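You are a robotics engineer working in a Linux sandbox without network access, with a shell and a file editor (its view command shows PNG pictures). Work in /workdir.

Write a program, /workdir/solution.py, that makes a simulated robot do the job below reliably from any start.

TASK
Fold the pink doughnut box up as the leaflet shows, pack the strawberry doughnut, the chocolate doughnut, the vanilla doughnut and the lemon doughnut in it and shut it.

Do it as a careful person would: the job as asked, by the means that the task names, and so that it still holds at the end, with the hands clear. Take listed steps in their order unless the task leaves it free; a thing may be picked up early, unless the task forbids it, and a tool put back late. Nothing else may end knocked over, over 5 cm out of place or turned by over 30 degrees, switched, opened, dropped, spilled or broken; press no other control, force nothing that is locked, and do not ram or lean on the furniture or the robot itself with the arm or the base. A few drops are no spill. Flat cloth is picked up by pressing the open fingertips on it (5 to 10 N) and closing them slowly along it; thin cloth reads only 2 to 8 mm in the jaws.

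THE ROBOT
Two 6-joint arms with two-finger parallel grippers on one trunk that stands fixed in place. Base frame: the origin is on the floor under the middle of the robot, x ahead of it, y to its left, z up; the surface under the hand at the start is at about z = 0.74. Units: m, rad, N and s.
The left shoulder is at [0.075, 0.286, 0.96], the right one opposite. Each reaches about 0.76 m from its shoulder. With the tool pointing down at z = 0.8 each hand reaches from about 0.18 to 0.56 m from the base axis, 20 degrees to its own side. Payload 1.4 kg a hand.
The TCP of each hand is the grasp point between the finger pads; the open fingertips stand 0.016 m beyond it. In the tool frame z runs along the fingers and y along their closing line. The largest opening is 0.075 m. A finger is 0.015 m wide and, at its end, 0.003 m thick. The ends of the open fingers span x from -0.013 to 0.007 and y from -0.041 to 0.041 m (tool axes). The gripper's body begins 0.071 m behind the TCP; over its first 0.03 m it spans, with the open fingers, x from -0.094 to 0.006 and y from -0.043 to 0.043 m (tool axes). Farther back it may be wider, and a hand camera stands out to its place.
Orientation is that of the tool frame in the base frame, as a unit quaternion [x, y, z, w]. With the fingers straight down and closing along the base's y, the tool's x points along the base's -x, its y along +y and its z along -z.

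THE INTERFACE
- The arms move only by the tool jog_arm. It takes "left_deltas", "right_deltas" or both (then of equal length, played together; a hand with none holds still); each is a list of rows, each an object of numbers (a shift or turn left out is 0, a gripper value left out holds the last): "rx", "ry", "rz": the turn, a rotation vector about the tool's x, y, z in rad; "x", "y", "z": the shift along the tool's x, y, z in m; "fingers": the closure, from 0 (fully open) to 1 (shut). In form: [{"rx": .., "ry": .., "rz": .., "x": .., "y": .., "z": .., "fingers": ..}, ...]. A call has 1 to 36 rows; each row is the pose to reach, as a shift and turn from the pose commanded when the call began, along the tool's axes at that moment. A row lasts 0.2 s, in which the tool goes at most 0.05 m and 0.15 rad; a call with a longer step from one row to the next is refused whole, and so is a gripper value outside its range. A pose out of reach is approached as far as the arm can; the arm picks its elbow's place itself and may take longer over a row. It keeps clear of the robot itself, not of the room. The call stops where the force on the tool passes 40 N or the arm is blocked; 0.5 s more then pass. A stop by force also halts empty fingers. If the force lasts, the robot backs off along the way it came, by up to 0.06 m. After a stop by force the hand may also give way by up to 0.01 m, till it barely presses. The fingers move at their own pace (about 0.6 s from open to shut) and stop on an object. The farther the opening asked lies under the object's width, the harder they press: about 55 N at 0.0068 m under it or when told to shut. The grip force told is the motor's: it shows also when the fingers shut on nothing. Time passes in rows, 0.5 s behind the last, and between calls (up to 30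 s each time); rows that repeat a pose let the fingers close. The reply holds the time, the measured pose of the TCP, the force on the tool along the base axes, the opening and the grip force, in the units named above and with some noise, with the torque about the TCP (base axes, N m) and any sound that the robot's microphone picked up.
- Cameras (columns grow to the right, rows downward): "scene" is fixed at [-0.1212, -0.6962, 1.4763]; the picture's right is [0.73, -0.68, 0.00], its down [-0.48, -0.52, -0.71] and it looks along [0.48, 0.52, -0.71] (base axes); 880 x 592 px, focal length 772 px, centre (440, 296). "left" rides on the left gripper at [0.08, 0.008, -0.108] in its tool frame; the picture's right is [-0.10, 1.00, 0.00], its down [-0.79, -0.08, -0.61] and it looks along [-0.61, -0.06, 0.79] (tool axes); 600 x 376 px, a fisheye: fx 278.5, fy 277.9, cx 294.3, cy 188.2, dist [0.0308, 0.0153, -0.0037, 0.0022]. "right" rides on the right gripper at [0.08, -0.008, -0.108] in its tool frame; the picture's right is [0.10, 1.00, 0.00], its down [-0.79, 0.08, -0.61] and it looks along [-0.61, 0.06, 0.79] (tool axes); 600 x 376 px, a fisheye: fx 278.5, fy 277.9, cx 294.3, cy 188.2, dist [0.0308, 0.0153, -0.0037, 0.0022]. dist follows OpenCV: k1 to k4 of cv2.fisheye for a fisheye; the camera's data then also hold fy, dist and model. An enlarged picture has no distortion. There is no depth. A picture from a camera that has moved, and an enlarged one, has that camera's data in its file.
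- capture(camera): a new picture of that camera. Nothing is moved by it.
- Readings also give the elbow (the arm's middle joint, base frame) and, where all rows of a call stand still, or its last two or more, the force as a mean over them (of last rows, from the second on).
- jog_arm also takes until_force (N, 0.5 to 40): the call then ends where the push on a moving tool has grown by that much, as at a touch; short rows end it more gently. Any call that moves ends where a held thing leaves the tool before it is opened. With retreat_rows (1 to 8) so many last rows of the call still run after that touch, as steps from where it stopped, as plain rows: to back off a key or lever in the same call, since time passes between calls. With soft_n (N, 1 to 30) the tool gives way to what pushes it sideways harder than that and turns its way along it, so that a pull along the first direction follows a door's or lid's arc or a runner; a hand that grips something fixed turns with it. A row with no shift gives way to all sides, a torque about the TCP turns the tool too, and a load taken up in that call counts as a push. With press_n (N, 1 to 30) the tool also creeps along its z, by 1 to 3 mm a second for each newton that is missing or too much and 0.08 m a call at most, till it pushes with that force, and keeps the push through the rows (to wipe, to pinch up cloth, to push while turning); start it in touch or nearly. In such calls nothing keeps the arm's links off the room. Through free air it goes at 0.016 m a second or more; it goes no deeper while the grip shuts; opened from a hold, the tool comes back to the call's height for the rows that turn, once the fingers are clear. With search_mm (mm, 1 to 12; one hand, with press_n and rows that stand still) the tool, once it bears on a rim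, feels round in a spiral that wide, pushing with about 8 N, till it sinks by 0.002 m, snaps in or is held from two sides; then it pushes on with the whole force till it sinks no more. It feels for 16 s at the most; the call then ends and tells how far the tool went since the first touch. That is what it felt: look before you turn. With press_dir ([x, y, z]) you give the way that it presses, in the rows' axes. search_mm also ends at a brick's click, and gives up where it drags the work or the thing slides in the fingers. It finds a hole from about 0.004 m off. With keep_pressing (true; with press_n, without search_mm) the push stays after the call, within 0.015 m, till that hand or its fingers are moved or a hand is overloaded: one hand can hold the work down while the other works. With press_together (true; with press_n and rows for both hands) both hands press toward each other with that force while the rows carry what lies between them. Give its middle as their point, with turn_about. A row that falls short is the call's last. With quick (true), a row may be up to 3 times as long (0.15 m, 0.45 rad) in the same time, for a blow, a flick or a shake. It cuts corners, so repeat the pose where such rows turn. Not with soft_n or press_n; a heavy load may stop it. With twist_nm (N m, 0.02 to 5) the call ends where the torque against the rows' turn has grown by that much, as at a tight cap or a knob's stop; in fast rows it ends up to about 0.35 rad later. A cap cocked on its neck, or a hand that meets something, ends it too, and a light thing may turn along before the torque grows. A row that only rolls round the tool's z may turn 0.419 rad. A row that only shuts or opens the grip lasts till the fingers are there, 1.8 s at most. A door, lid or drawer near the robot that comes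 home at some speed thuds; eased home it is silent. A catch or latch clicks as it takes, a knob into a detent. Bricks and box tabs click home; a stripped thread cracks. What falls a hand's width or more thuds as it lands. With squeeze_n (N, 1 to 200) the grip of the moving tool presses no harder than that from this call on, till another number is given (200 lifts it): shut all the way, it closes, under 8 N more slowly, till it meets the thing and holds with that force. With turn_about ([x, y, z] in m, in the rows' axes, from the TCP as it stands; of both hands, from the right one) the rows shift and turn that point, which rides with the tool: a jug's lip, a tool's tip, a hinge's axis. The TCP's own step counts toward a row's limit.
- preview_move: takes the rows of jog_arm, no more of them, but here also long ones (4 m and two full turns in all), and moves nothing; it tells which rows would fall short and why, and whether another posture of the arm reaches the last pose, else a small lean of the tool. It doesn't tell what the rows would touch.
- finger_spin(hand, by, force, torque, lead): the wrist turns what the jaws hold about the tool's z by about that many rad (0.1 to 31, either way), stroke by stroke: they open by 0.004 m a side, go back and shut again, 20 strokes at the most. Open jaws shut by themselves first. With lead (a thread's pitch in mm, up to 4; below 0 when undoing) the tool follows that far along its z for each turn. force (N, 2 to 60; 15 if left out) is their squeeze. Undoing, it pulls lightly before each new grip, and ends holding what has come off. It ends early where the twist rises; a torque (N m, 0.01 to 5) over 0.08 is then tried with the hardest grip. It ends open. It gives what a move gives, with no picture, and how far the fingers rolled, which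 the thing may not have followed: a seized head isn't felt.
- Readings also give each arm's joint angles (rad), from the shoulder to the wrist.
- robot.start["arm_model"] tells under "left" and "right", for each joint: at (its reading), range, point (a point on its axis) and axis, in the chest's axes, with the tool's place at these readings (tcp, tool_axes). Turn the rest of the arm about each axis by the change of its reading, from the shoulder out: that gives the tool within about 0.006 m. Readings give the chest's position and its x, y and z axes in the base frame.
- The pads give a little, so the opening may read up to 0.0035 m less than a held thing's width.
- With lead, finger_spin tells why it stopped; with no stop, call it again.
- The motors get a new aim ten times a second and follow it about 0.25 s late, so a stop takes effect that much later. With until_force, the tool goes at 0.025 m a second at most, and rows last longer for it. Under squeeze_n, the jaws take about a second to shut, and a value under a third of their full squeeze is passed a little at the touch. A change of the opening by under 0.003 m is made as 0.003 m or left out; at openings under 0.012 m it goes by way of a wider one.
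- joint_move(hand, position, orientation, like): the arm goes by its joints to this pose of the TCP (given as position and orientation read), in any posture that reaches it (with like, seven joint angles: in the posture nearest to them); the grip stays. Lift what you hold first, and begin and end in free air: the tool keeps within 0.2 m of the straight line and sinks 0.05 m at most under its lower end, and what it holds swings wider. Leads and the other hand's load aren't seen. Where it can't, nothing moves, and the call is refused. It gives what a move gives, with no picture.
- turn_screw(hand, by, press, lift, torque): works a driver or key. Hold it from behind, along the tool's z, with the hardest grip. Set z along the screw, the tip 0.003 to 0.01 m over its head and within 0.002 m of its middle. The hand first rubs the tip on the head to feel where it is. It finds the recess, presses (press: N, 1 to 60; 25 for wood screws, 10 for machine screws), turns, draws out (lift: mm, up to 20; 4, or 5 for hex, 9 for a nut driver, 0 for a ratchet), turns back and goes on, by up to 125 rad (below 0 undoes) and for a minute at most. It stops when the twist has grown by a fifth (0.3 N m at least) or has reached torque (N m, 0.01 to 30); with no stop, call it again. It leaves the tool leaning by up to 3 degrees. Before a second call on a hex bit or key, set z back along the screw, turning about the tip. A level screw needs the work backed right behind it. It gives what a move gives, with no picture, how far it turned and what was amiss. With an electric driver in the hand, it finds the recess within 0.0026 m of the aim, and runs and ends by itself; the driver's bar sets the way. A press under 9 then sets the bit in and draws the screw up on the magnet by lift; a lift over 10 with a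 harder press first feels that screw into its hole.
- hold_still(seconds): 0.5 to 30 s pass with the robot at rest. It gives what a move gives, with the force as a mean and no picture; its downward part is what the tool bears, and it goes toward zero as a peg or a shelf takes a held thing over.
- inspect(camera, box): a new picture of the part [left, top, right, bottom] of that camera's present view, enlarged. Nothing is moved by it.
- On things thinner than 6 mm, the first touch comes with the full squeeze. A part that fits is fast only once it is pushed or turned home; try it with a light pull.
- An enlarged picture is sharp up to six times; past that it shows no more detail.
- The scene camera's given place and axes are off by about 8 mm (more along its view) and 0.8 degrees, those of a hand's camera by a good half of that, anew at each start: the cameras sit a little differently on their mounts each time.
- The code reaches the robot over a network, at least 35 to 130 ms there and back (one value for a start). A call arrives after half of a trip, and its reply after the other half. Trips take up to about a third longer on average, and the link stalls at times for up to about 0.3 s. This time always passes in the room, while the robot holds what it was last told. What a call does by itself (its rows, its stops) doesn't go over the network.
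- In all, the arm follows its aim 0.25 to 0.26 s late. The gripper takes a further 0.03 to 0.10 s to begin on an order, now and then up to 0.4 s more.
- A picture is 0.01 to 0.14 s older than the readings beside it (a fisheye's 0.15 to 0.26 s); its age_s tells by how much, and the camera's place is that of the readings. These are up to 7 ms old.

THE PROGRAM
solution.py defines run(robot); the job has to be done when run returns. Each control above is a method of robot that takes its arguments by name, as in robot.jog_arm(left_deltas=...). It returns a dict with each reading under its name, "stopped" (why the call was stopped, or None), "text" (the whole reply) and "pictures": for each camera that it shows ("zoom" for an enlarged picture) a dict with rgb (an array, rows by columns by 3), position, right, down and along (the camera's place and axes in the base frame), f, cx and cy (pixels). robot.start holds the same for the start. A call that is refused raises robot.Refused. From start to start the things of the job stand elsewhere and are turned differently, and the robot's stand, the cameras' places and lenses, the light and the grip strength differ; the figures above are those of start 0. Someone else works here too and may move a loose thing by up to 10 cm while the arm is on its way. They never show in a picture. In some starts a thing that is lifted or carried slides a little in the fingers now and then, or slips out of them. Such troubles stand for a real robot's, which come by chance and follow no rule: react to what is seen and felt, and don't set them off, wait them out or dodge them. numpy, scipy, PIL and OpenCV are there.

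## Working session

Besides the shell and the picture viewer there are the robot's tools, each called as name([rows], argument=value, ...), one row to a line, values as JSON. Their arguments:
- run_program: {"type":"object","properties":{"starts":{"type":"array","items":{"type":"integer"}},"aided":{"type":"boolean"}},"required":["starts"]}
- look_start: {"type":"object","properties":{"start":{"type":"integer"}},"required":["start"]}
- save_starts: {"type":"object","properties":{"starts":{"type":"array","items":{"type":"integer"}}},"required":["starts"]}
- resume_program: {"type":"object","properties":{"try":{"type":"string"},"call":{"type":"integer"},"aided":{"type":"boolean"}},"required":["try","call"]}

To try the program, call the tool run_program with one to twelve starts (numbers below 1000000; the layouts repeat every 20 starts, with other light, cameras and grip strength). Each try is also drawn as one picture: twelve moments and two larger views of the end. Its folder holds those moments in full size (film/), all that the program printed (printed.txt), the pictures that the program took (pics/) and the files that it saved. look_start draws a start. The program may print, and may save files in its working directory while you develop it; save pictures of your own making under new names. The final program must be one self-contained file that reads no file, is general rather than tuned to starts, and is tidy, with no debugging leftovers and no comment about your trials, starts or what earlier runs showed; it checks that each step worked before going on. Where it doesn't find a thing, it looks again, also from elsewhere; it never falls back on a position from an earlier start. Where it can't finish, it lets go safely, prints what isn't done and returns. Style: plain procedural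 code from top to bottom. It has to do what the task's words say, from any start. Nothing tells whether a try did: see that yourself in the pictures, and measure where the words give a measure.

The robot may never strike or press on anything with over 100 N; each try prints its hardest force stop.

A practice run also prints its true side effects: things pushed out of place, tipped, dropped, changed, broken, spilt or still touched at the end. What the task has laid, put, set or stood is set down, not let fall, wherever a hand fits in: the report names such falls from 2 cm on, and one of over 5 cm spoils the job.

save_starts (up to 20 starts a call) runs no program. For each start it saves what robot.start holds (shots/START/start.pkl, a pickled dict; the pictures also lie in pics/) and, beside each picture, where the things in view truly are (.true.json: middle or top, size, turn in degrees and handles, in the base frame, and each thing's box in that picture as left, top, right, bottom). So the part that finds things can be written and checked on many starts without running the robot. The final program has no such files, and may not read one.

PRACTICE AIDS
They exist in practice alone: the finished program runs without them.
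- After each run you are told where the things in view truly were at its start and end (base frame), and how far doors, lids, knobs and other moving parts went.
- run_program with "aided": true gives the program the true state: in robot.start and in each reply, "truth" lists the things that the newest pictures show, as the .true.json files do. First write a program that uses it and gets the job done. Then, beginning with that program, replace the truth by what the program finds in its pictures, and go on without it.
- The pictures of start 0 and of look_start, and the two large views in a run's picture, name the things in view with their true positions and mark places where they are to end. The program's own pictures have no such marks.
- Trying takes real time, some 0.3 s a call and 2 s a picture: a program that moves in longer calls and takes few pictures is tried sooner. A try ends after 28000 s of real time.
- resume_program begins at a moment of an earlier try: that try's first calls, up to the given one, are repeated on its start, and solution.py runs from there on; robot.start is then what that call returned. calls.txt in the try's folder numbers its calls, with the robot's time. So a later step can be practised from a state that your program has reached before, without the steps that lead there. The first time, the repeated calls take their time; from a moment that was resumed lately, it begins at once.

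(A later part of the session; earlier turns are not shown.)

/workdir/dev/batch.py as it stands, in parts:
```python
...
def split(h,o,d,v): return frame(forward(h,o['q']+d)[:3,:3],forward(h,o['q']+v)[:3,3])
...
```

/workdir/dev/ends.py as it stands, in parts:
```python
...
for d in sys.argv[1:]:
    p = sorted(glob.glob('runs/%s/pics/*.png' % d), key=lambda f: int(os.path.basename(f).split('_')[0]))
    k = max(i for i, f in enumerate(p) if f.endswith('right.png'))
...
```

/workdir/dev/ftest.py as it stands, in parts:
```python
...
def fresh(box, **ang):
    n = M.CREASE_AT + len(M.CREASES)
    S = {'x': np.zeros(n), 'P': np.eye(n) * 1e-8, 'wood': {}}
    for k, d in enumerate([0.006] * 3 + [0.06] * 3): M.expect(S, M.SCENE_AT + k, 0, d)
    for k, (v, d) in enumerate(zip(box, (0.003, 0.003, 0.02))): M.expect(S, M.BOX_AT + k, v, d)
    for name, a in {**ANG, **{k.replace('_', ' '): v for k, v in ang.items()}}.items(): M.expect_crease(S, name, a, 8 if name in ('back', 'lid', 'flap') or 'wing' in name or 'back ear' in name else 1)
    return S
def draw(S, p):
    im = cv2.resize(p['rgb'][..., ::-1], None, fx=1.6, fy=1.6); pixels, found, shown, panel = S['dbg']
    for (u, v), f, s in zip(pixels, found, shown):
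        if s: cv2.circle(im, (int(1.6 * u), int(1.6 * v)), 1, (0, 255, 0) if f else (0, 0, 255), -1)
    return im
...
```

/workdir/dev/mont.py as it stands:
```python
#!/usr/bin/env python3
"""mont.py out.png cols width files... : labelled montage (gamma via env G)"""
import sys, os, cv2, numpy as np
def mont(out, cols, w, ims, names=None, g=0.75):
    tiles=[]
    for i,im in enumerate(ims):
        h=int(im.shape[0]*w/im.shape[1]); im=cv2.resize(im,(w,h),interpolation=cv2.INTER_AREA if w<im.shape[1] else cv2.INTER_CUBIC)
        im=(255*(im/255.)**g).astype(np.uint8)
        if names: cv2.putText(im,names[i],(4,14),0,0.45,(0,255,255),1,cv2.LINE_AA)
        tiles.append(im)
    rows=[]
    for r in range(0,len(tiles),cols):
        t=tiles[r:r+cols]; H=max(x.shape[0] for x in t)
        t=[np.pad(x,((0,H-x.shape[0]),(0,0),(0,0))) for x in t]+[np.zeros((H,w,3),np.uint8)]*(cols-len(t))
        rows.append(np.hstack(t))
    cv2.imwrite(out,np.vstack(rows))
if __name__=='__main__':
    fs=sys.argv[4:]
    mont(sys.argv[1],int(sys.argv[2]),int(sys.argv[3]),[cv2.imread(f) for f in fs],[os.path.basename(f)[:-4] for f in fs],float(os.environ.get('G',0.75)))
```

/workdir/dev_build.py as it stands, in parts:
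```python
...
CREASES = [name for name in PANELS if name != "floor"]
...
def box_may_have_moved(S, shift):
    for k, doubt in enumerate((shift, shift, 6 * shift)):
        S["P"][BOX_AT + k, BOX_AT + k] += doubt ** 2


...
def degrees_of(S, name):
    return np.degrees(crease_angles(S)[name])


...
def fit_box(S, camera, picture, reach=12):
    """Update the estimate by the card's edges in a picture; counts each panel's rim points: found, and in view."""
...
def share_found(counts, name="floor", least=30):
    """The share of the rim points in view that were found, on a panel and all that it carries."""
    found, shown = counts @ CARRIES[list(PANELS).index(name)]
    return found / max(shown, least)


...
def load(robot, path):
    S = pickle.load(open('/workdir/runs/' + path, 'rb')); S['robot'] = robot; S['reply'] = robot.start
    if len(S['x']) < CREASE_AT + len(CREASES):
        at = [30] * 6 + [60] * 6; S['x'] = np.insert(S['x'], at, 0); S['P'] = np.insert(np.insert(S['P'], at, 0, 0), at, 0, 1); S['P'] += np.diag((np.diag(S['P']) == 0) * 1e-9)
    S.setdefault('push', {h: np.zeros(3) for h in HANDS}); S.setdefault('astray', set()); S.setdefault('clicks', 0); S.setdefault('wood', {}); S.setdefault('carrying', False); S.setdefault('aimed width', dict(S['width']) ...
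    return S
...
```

```bash
cd /workdir && cat src/f_fold.py; sed -n 120,200p dev/dbg.py
```

```text
# ---------------------------------------------------------------- folding a panel that lies on the table
# A crease keeps only a part of the angle at which it is held for some seconds, so each fold goes well past its mark.

CREASE_TIME, CREASE_TORQUE = 5.0, 0.22


def kept(degrees):
    """The angle to which a crease springs back from this one."""
    return max(0.0, 0.68 * (degrees - 17))


def panel_length(name):
    """How far the middle of a panel's free edge lies from its crease."""
    return {"side": 0.0474, "inner": 0.0449, "flap": 0.0392}[name.split()[-1]]


def straddle_pose(H, side, inner, width, tilt, height=CARD / 2):
    """Jaws across the crease of frame H, the inner pad's tip so far out from it, the hand's top tilted inward."""
    R = folded(tilt)[:3, :3]
    return H @ tool_pose((inner, 0, height) + R[:, 0] * width / 2, -R[:, 2], (0, side, 0))


def straddle_push(H, down, inward, arm=0.0, lift=0.0):
    """A push down at `arm` inward of the fingertips' middle, one inward, and a torque that folds."""
    return np.r_[-down * UP - inward * H[:3, 0], -(arm * down + lift) * H[:3, 1]]


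def about_crease(H, T, degrees):
    return H @ folded(degrees) @ inverse(H) @ T


def present_side(S, H):
    """Which way along the crease the right hand's camera stands."""
    return 1 if true_tool(S, "right")[:3, 0] @ H[:3, 1] > 0 else -1


def best_side(S, H):
    """Which way along the crease the hand's camera has to stand for the arm to be at ease."""
    def ease(side):
        poses = [straddle_pose(H, side, 0, 0.05, tilt) for tilt in (0, 20, 35)]
        room = min(min(readings_for(S, "right", T)[1], 0.3 + 10 * body_gap(S, "right", T)) for T in poses)
        return min(room, 0.3) + 0.05 * (side == present_side(S, H))
    return max((1, -1), key=ease)


def widest_turn(S, H, T, most, push):
    """How far, up to `most`, the right hand can turn about the crease while it pushes."""
    for degrees in np.arange(most, 20, -2):
        q, room = readings_for(S, "right", about_crease(H, T, degrees))
        if room > 0.04 and room_at(q + push_torques("right", q, push) / STIFFNESS) > 0.03:
            return degrees
    return 20.0


def hover_at(S, name):
    """Bring the right hand over a crease and look at it from there."""
    for _ in range(3):
        H = crease_frame(S, name)
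        there = travel(S, "right", straddle_pose(H, best_side(S, H), -0.02, 0.07, 0, 0.065), 0.07, height=0.065)
        box_may_have_moved(S, 0.003)
        seen = look(S, "right")
        compare(S, 'hover')  #dev
        if not seen:
            look(S, "scene")
        elif there and np.linalg.norm(crease_frame(S, name)[:3, 3] - H[:3, 3]) < 0.015:
            return True
    return False


def land(S, T, width):
    """Set the right hand's fingertips down lightly."""
    return (glide(S, "right", shifted(T, 0.012 * UP), width)
            and follow(S, "right", between(true_tool(S, "right"), T, 2) + [T], pushes=[0 * UP, 0 * UP, -5 * UP]))


def bite(S, name, most):
    """Press one fingertip into the crease, close the other on the panel's edge, and turn both about the crease.
    Tells whether the arm could press there."""
    H, angle = crease_frame(S, name), degrees_of(S, name)
    side, flat = present_side(S, H), angle < 6
    H = H @ frame(p=(0, 0.02 * side * (name == "inner"), 0))
    edge = apply(folded(angle), (panel_length(name), 0, -CARD / 2))[0]
    inner, tilt, share = (0.001, -3.6, 0.7) if flat else (-0.001, -2.0, 1.0)
    width = edge - inner
    if not (land(S, straddle_pose(H, side, inner - 0.008, width + 0.012, 0.85 * tilt), width + 0.012)
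            and follow(S, "right", [straddle_pose(H, side, inner - 0.002, width, tilt)] * 3,
                       (width + 0.006, width), pushes=[-5 * UP] * 3, rest=0)):
        withdraw(S, "right")
        return False
    middle = tip_of(inverse(H) @ true_tool(S, "right"))[0]
    H = H @ frame(p=(middle + S["width"]["right"] / 2 - edge - 0.001, 0, 0))
    T = straddle_pose(H, side, inner, width, tilt)
    pressing = [straddle_push(H, down, inward, share * width / 2) for down, inward in ((12, 0), (24, 3), (28, 6))]
    pressed = follow(S, "right", [T] * 6, [width] * 4 + [width - 0.004], pushes=pressing + pressing[-1:] * 3, rest=0)
    if pressed:
        trace(S, 'shut', name)  #dev
        turns = np.linspace(0, widest_turn(S, H, T, most, -20 * UP), 7)[1:]
        pushes = [straddle_push(H, 28 - d / 5, 6 - d / 8, width / 2 * np.cos(np.radians(d)), CREASE_TORQUE)
                  for d in turns]
        if follow(S, "right", [about_crease(H, T, d) for d in turns], pushes=pushes, rest=0):
            trace(S, 'turned %.0f' % turns[-1], name)  #dev
            wait(S, CREASE_TIME - 1)
            trace(S, 'held', name)  #dev
        expect_crease(S, name, kept(angle + turns[-1]), 10)
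    withdraw(S, "right", width + np.array([-0.004, -0.004, 0.003, 0.009, 0.015]))
    return pressed


def raise_edge(S, name, degrees, most=44):
    """Bite till the panel stays at least so far up; gives up on a near side that lies too close to the robot."""
    for _ in range(7):
        if not hover_at(S, name):
            return False
        if degrees_of(S, name) >= degrees:
            return True
        if name == "near side" and S["x"][BOX_AT] < 0.345:
            return False
        if not bite(S, name, most) and name == "near side":
            return False
    return False


def clamp(S, name):
    """Close the jaws on the faces of a panel that stands part way up, well clear of its crease."""
    H, angle = crease_frame(S, name), degrees_of(S, name)
    side, tilt = present_side(S, H), -np.clip(54 - angle, 0, 18)
    poses, widths = [], []
    for degrees, play in [(angle, 0.009)] + [(d, 0.0) for d in np.linspace(angle, 90 + tilt, 4)]:
        inner, edge = apply(folded(degrees), [(0.02, 0, CARD / 2), (panel_length(name), 0, -CARD / 2)])
        widths.append((edge - inner) @ folded(tilt)[:3, 0] + 2 * play)
        poses.append(straddle_pose(H, side, inner[0] - play, widths[-1], tilt, inner[2]))
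    done = (glide(S, "right", poses[0] @ frame(p=(0, 0, -0.03)), widths[0], rest=0) and glide(S, "right", poses[0])
            and follow(S, "right", poses[1:], widths[1:-1] + [0.0], rest=4))
    trace(S, 'clamped', name)  #dev
    return done and 0.0012 < S["width"]["right"] < 0.005


def note_held_box(S, name):
    """The upright panel lies between the jaws: move the estimate of the box there."""
    H = crease_frame(S, name)
    T = inverse(H) @ true_tool(S, "right")
    tip = tip_of(T)
    S["x"][BOX_AT:BOX_AT + 2] += (tip[0] - tip[2] * T[0, 2] / T[2, 2]) * H[:2, 0]
    box_may_have_moved(S, 0.003)


def sliding(T, end):
    """Frames that lead slowly from T to the end."""
    v = untwist(inverse(T) @ end)
    return between(T, end, int(max(np.linalg.norm(v[:3]) / 0.012, np.linalg.norm(v[3:]) / 0.04)) + 2)


def note_box_moved(S, motion):
    B = motion @ box_frame(S)
    S["x"][BOX_AT:BOX_AT + 3] = B[0, 3], B[1, 3], np.arctan2(B[1, 0], B[0, 0])
    box_may_have_moved(S, 0.004)


def tilt_at(S, H):
    """How far the right hand's top leans inward over the crease of frame H."""
    return np.degrees(np.arcsin(true_tool(S, "right")[:3, 2] @ H[:3, 0]))


def drag_box(S, name, goal):
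    """Slide the box, held by a side, to this place and turn; the hand leans inward, away from what stands around."""
    H, T = crease_frame(S, name), true_tool(S, "right")
    follow(S, "right", [about_crease(H, T, d) for d in np.linspace(0, 10 - tilt_at(S, H), 6)[1:]], pushes=[-3 * UP] * 5)
    T = true_tool(S, "right")
    poses = sliding(T, on_table(*goal) @ inverse(box_frame(S)) @ T)
    if follow(S, "right", poses, pushes=[-3 * UP] * len(poses), rest=2):
        lead(S, "right", poses[-1:] * 4, 0.0, most=6)
    note_box_moved(S, true_tool(S, "right") @ inverse(T))


def overfold_side(S, name):
    """Turn the held side far inward, let its crease set, and bring it back upright."""
    H = crease_frame(S, name)
    held = inverse(H) @ true_tool(S, "right")
    T = straddle_pose(H, np.sign(held[1, 0]), -CARD / 2, CARD, 0, np.clip(tip_of(held)[2], 0.017, 0.025))
    push = straddle_push(H, 3, 0, lift=CREASE_TORQUE)
    turns = np.linspace(tilt_at(S, H), widest_turn(S, H, T, 53, push), 11)
    if follow(S, "right", [about_crease(H, T, d) for d in turns], pushes=[push] * 11):
        trace(S, 'over %.0f' % turns[-1], name)  #dev
        wait(S, CREASE_TIME + 2)
    expect_crease(S, name, kept(88 + tilt_at(S, H)), 6)
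    follow(S, "right", [about_crease(H, T, d) for d in np.linspace(0.9 * tilt_at(S, H), -4, 9)])


def fold_side(S, name, goal):
    """Fold a side up, and use it as the handle by which the box is brought to the goal."""
    for attempt in range(6):
        if not raise_edge(S, name, 33):
            return False
        stands = degrees_of(S, name) > 76 - 1.5 * attempt
        if stands and np.linalg.norm(S["x"][BOX_AT:BOX_AT + 2] - goal[:2]) < 0.012 + 0.002 * attempt:
            return True
        if clamp(S, name):
            note_held_box(S, name)
            drag_box(S, name, goal)
            if not stands:
                overfold_side(S, name)
            note_held_box(S, name)
            follow(S, "right", [true_tool(S, "right")] * 2, (0.01, 0.02), rest=0)
            withdraw(S, "right")
        else:
            expect_crease(S, name, degrees_of(S, name) + 5, 10)
            withdraw(S, "right", 0.05)
    return False


def fold_sides(S):
    """Fold both sides up, and bring the blank square before the robot and clear of the tray.
    A blank that lies near is first pushed off by its far side, turned a little to spare what stands behind it."""
    y = min(-0.18, S["tray"][:, 1].min() - 0.234)
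    for attempt in range(5):
        x = S["x"][BOX_AT]
        plan = [("far side", (0.37 + 0.008 * attempt, y, -0.08)), ("near side", (0.362, y, -0.02))]
        if x >= 0.358 + 0.012 * attempt:
            plan = [(name, (min(x, 0.37), y, 0.0)) for name in ("near side", "far side")]
        if all(fold_side(S, name, goal) for name, goal in plan):
            return True
    return False
    L = pickle.load(open('/workdir/runs/' + run + '/log.pkl', 'rb'))
    e = min(L, key=lambda e: abs(e['reply']['time'] - robot.start['time']))
    print('resumed at', e['reply']['time'], robot.start['time'])
    for k in ('aim', 'q', 'way', 'push'): S[k] = {h: np.copy(e[k][h]) for h in HANDS}
    S['x'] = e['x'].copy(); S['width'] = {h: e['reply'][h + '_grip_width'] for h in HANDS}; S['astray'] = set()
    return S
def noise(S):
    return [l[:200] for l in S['reply']['text'].split('\n') if not l.startswith(('left', 'right', 'chest', 'time', 'stops'))]
def set_truth(S, doubt=3):
    d = truth(S)
    for k, v in d.items():
        if k in CREASES: expect_crease(S, k, v['now'], doubt)
    b = d['box']
    for k, (v, s) in enumerate(zip((*b['centre'][:2], np.radians((b['yaw'] + 360) % 360 - 180)), (0.003, 0.003, 0.02))):
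        expect(S, BOX_AT + k, v, s)
def angles(S, label='', names=('front', 'top', 'inner')):
    said = noise(S); d = truth(S); b = d.get('box')
    print('%.0f' % S['reply']['time'], label, [d[k]['now'] if k in d else '?' for k in names], 1000 * (np.array(b['centre'][:2]) - S['x'][BOX_AT:BOX_AT + 2]) if b else '', b and b['tilt'], *said)
def sweets(S, label, hand, middle):
    r = S['reply']; d = truth(S); D = [v for k, v in d.items() if k.endswith(' doughnut')]
    v = min(D, key=lambda v: np.linalg.norm(np.array(v['centre'][:2]) - middle)) if D else None
    print('%.0f' % r['time'], label, 'w %.1f' % (1000 * S['width'][hand]), r[hand + '_gripper_force'], 'tip', 1000 * (tip_of(true_tool(S, hand)) - np.r_[middle, TABLE]), *([v['name'][:4], 1000 * (np.array(v['centre']) - np.r_[middle, TABLE]), v['tilt']] if v else []))

class Counted:
    def __init__(self, robot, n=0): self.__dict__.update(r=robot, n=n)
    def __getattr__(self, name):
        f = getattr(self.r, name)
        if name in ('start', 'Refused'): return f
        def call(**k):
            self.__dict__['n'] += 1
            return f(**k)
        return call
ALL = ('near side', 'far side', 'near back ear', 'far back ear', 'near front ear', 'far front ear', 'front', 'top', 'inner', 'back', 'lid', 'near wing', 'far wing', 'flap')
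def drive(robot, path=None, first=None, last=99, prepare=None):
    import traceback, time
    if path:
        S = load(robot, path); first = S['next'] if first is None else first
        S['robot'] = Counted(robot, S.get('calls', 0))
    else:
        S = new_state(robot); first = 0; S['robot'] = Counted(robot)
        S['scene0'] = {k: v for k, v in robot.start['pictures']['scene'].items() if k != 'rgb'}
    if prepare: prepare(S)
    summary = []
    for k, (words, step) in enumerate(STEPS):
        if k < first or k > last: continue
        t0 = time.process_time()
        try: done = step(S)
        except Exception: traceback.print_exc(); print(traceback.format_exc()[-600:]); done = False
        angles(S, 'STEP %d %s' % (k, done), ALL)
        wait(S, 0.5)
        S['next'], S['calls'] = k + 1, S['robot'].n
        summary.append('%d:%s@%d/%.0fs/cpu%.0f' % (k, 'ok' if done else 'FAILED', S['calls'], S['reply']['time'], time.process_time() - t0))
        pickle.dump({k: v for k, v in S.items() if k not in ('robot', 'reply', 'dbg', 'dbg2')}, open('S%d.pkl' % (k + 1), 'wb'))
        if not done: break
    else:
        if last >= len(STEPS) - 1:
            clear_hands(S); angles(S, 'END', ALL); snap(S, (0, 0, 0.03), 0.13)
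    keep(S); print(*summary)
SHUT = ('back', 'lid', 'flap', 'near wing', 'far wing')

def strace(S, goal, push):
    d = truth(S); T = inverse(box_frame(S)) @ true_tool(S, 'left'); w = S['width']['left']
    p = sorted([1000 * apply(T, (0.005, k * w / 2, TIP))[1:] for k in (1, -1)], key=lambda p: p[0])[0]
    a = [d[k]['now'] if k in d else np.nan for k in ('front', 'top', 'inner')]; c = np.radians(np.cumsum(a))
    h = np.array([96.5, 1.5]) + 48.1 * np.array([np.cos(c[0]), np.sin(c[0])]) + 6.7 * np.array([np.cos(c[1]), np.sin(c[1])])
    u = np.array([np.cos(c[2]), np.sin(c[2])])
    print(p.round().astype(int), (1000 * (tip_of(true_tool(S, 'left')) - tip_of(goal)))[1:].round().astype(int), push[1:].round().astype(int), np.round(a), 'r %.0f gap %.0f' % ((p - h) @ u, (p - h) @ (u[1], -u[0])), [round(d[k]['now']) for k in ('near front ear', 'far front ear', 'near side', 'far side') if k in d])
```

```bash
cd /workdir && cat > a.py <<'EOF'
import sys; sys.path.insert(0, 'dev')
from ftest import *
P = 'runs/102_start121/pics/'
out = []
for n, fw, nw, fl in (('372_right', 70, 0, 0), ('375_right', 70, 0, 0), ('388_right', 85, 0, 0), ('403_right', 85, 60, 0), ('416_right', 85, 88, 0), ('432_right', 85, 88, 75), ('434_right', 85, 88, 75), ('453_right', 85, 88, 75), ('458_left', 85, 88, 75), ('461_left', 85, 88, 75), ('477_left', 85, 88, 75), ('495_left', 85, 88, 75), ('514_left', 85, 88, 75)):
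    p = load(P + n + '.png')
    best = None
    for y, yaw in ((-0.135, 0), (-0.135, -0.3)):
        S = fresh((0.35, y, yaw), far_wing=fw, near_wing=nw, flap=fl); M.box_may_have_moved(S, 0.01); Pp = S['P'].copy()
        for _ in range(2):
            S['P'] = Pp.copy(); c = M.fit_box(S, 'scene', p, 40)
        if best is None or c[0].sum() > best[0][0].sum(): best = c, S
    c, S = best
    print(n, '%.2f' % M.share_found(c), np.round(S['x'][M.BOX_AT:M.BOX_AT + 3], 3).tolist(), {n: '%d/%d' % tuple(c[:, k]) for k, n in enumerate(M.PANELS) if c[1, k] and ('wing' in n or 'lid' in n)}, {n: round(M.degrees_of(S, n)) for n in M.CREASES if n in ('back', 'lid', 'flap') or 'wing' in n})
EOF
python3 a.py; P=runs/102_start121/pics; python3 dev/mont.py m.png 4 480 $P/{360,362,372,375,384,388,391,400,403,412,416,418,428,432,434,453}_right.png $P/{458,471,489,507}_left.png
```

```text
372_right 0.96 [0.348, -0.127, 0.006] {'lid': '2/2', 'far wing': '45/49'} {'back': 45, 'lid': 32, 'flap': 0, 'near wing': 0, 'far wing': 68}
375_right 0.99 [0.345, -0.137, 0.029] {'lid': '7/7', 'near wing': '25/25', 'far wing': '48/48'} {'back': 47, 'lid': 31, 'flap': 0, 'near wing': 0, 'far wing': 67}
388_right 0.97 [0.363, -0.14, -0.05] {'lid': '5/6', 'near wing': '13/13', 'far wing': '15/15'} {'back': 44, 'lid': 31, 'flap': 0, 'near wing': 1, 'far wing': 91}
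403_right 0.99 [0.353, -0.13, 0.079] {'lid': '4/5', 'near wing': '10/10', 'far wing': '49/49'} {'back': 41, 'lid': 35, 'flap': -6, 'near wing': 73, 'far wing': 88}
416_right 0.97 [0.367, -0.132, 0.121] {'lid': '5/5', 'near wing': '108/108', 'far wing': '3/3'} {'back': 44, 'lid': 31, 'flap': -6, 'near wing': 89, 'far wing': 79}
432_right 0.93 [0.359, -0.13, 0.037] {'lid': '2/5', 'near wing': '94/94', 'far wing': '31/31'} {'back': 23, 'lid': 19, 'flap': 80, 'near wing': 89, 'far wing': 93}
434_right 0.28 [0.353, -0.146, 0.023] {'lid': '8/46', 'far wing': '5/42'} {'back': 44, 'lid': 53, 'flap': 75, 'near wing': 88, 'far wing': 85}
453_right 0.92 [0.368, -0.136, -0.081] {'lid': '33/34', 'near wing': '80/81', 'far wing': '15/15'} {'back': 46, 'lid': 34, 'flap': 69, 'near wing': 88, 'far wing': 77}
458_left 0.92 [0.347, -0.15, -0.092] {'lid': '0/2', 'near wing': '105/112', 'far wing': '7/13'} {'back': 51, 'lid': 29, 'flap': 80, 'near wing': 88, 'far wing': 89}
461_left 0.93 [0.349, -0.145, -0.112] {'lid': '4/4', 'near wing': '38/39'} {'back': 45, 'lid': 34, 'flap': 80, 'near wing': 81, 'far wing': 85}
477_left 0.95 [0.349, -0.146, -0.106] {'lid': '4/4', 'near wing': '38/39'} {'back': 45, 'lid': 33, 'flap': 80, 'near wing': 80, 'far wing': 85}
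495_left 0.97 [0.348, -0.146, -0.106] {'lid': '4/4', 'near wing': '38/39'} {'back': 46, 'lid': 34, 'flap': 80, 'near wing': 80, 'far wing': 85}
514_left 0.94 [0.353, -0.137, 0.009] {'lid': '6/6', 'near wing': '38/44'} {'back': 44, 'lid': 34, 'flap': 80, 'near wing': 81, 'far wing': 85}
```

View /workdir/m.png

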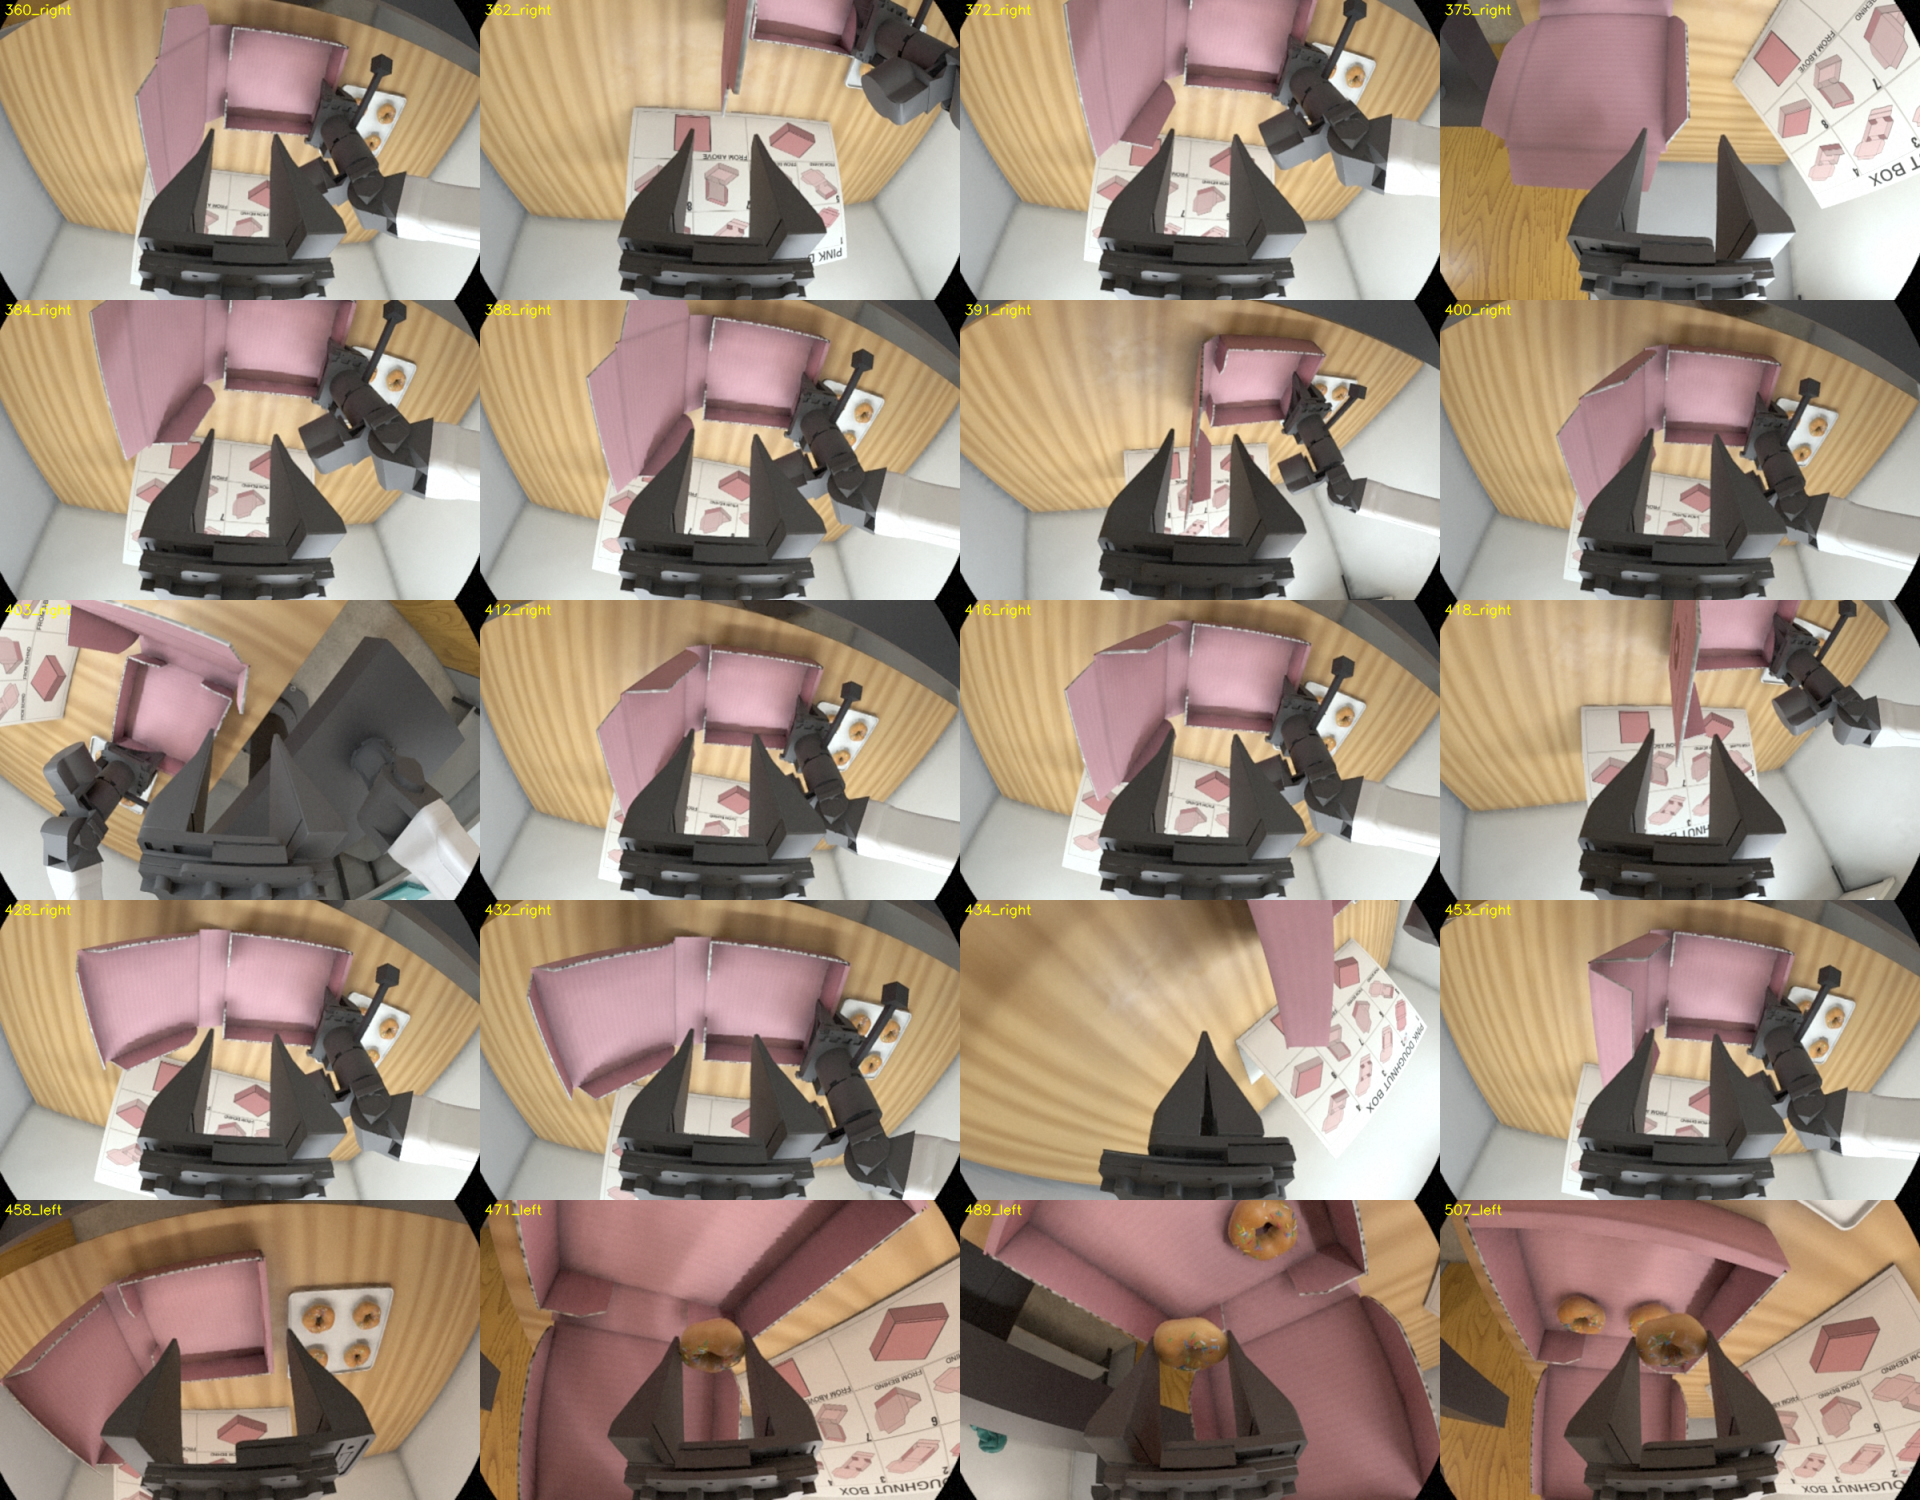

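```bash
cd /workdir && cat > a.py <<'EOF'
import sys, glob; sys.path.insert(0, 'dev')
from ftest import *
from multiprocessing import Pool
def fit(path):
    p = load(path); best = None
    for y in (-0.1, -0.13, -0.16, -0.2):
        S = fresh((0.355, y, 0), back=46, lid=33); M.box_may_have_moved(S, 0.008); Pp = S['P'].copy()
        for _ in range(2):
            S['P'] = Pp.copy(); c = M.fit_box(S, 'scene', p, 40)
        if best is None or c[0].sum() > best[0][0].sum(): best = c, S
        if M.share_found(c) > 0.9: break
    c, S = best; sd = lambda n: np.degrees(np.sqrt(S['P'][M.CREASE_AT + M.CREASES.index(n), M.CREASE_AT + M.CREASES.index(n)]))
    return path[5:].replace('/pics', '') + ' %.2f ' % M.share_found(c) + ' '.join('%s %.0f±%.0f' % (n, M.degrees_of(S, n), sd(n)) for n in ('back', 'lid', 'near wing', 'far wing', 'flap'))
fs = ['runs/102_start121/pics/%d_left.png' % n for n in (471, 489, 507, 524)]
for d in sorted(glob.glob('runs/09[1-9]_start*') + glob.glob('runs/102_start*')):
    L = sorted(glob.glob(d + '/pics/*.png'))
    ks = [i for i, f in enumerate(L[:-1]) if 'right' in f and 'left' in L[i + 1] and int(f.split('/')[-1][:3]) > 450 and 'left' in L[i - 1]]
    if ks: fs.append(L[ks[0] + 1])
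with Pool(8) as pool:
    for l in pool.map(fit, fs): print(l)
EOF
nproc; OMP_NUM_THREADS=1 python3 a.py
```

```text
2
102_start121/471_left.png 0.96 back 48±3 lid 32±3 near wing 91±1 far wing 80±3 flap 75±8
102_start121/489_left.png 0.92 back 46±3 lid 35±3 near wing 91±3 far wing 79±1 flap 75±8
102_start121/507_left.png 0.99 back 46±1 lid 34±2 near wing 89±1 far wing 79±1 flap 75±8
102_start121/524_left.png 0.90 back 49±2 lid 32±3 near wing 88±0 far wing 89±4 flap 75±8
091_start102/530_left.png 0.99 back 46±1 lid 33±1 near wing 89±1 far wing 88±1 flap 78±1
091_start104/494_left.png 0.99 back 35±1 lid 34±2 near wing 89±1 far wing 89±0 flap 80±1
091_start120/498_left.png 0.96 back 44±1 lid 34±2 near wing 90±1 far wing 83±1 flap 79±1
092_start108/477_left.png 0.99 back 47±1 lid 33±1 near wing 90±1 far wing 88±0 flap 78±1
092_start109/550_left.png 0.99 back 46±1 lid 33±2 near wing 90±1 far wing 91±1 flap 78±1
092_start113/573_left.png 0.99 back 46±1 lid 34±2 near wing 92±1 far wing 89±1 flap 79±1
092_start117/544_left.png 0.99 back 34±1 lid 34±2 near wing 93±1 far wing 90±0 flap 80±1
093_start135/592_left.png 0.95 back 44±1 lid 35±2 near wing 93±1 far wing 89±1 flap 78±1
093_start145/506_left.png 0.99 back 46±1 lid 33±2 near wing 94±1 far wing 91±1 flap 80±1
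102_start121/535_left.png 0.99 back 45±1 lid 35±1 near wing 90±1 far wing 78±1 flap 79±1
102_start123/520_left.png 0.98 back 46±1 lid 34±2 near wing 90±1 far wing 90±0 flap 79±1
102_start127/519_left.png 0.98 back 46±1 lid 33±2 near wing 90±1 far wing 89±0 flap 79±1
102_start165/480_left.png 0.99 back 47±1 lid 35±1 near wing 90±1 far wing 89±0 flap 75±1
```

```bash
cd /workdir && cat > a.py <<'EOF'
import sys, glob; sys.path.insert(0, 'dev')
from ftest import *
P = 'runs/102_start121/pics/'
out = []
for n, kw in (('384_right', dict(near_wing=0, flap=0)), ('403_right', dict(near_wing=70, flap=0)), ('418_right', dict(flap=0)), ('428_right', dict(back=23, lid=19)), ('432_right', dict(back=23, lid=19)), ('453_right', {})):
    p = load(P + n + '.png')
    for fw in (76, 92):
        S = fresh((0.355, -0.135, 0), far_wing=fw, **kw); M.box_may_have_moved(S, 0.01); Pp = S['P'].copy()
        for _ in range(2):
            S['P'] = Pp.copy(); c = M.fit_box(S, 'scene', p, 28)
        sd = lambda n: np.degrees(np.sqrt(S['P'][M.CREASE_AT + M.CREASES.index(n), M.CREASE_AT + M.CREASES.index(n)]))
        print(n, fw, '%.2f' % M.share_found(c), '%d/%d' % tuple(c[:, list(M.PANELS).index('far wing')]), ' '.join('%s %.0f±%.0f' % (n, M.degrees_of(S, n), sd(n)) for n in ('back', 'lid', 'near wing', 'far wing', 'flap')))
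    out.append(draw(S, p))
cv2.imwrite('m.png', np.vstack([np.hstack(out[k:k + 2]) for k in range(0, len(out), 2)]))
EOF
python3 a.py
```

```text
384_right 76 0.99 47/48 back 44±1 lid 31±1 near wing 0±8 far wing 88±1 flap -2±1
384_right 92 0.99 47/48 back 44±1 lid 30±1 near wing 0±8 far wing 88±1 flap -2±1
403_right 76 0.99 49/49 back 41±1 lid 35±1 near wing 73±1 far wing 88±1 flap -6±0
403_right 92 0.99 49/49 back 41±1 lid 35±1 near wing 73±1 far wing 88±1 flap -6±0
418_right 76 0.97 28/34 back 42±2 lid 34±1 near wing 86±8 far wing 89±1 flap -5±0
418_right 92 0.97 28/34 back 42±2 lid 34±1 near wing 86±8 far wing 89±1 flap -5±0
428_right 76 0.97 47/47 back 22±1 lid 20±1 near wing 89±0 far wing 91±1 flap 80±1
428_right 92 0.97 47/47 back 22±1 lid 20±1 near wing 89±0 far wing 91±1 flap 80±1
432_right 76 0.94 31/31 back 23±2 lid 19±2 near wing 89±0 far wing 93±1 flap 80±0
432_right 92 0.93 31/31 back 23±2 lid 19±2 near wing 89±0 far wing 93±1 flap 80±0
453_right 76 0.48 0/0 back 40±3 lid 31±4 near wing 74±2 far wing 76±8 flap 75±7
453_right 92 0.49 0/0 back 41±3 lid 31±4 near wing 74±2 far wing 92±8 flap 74±8
```

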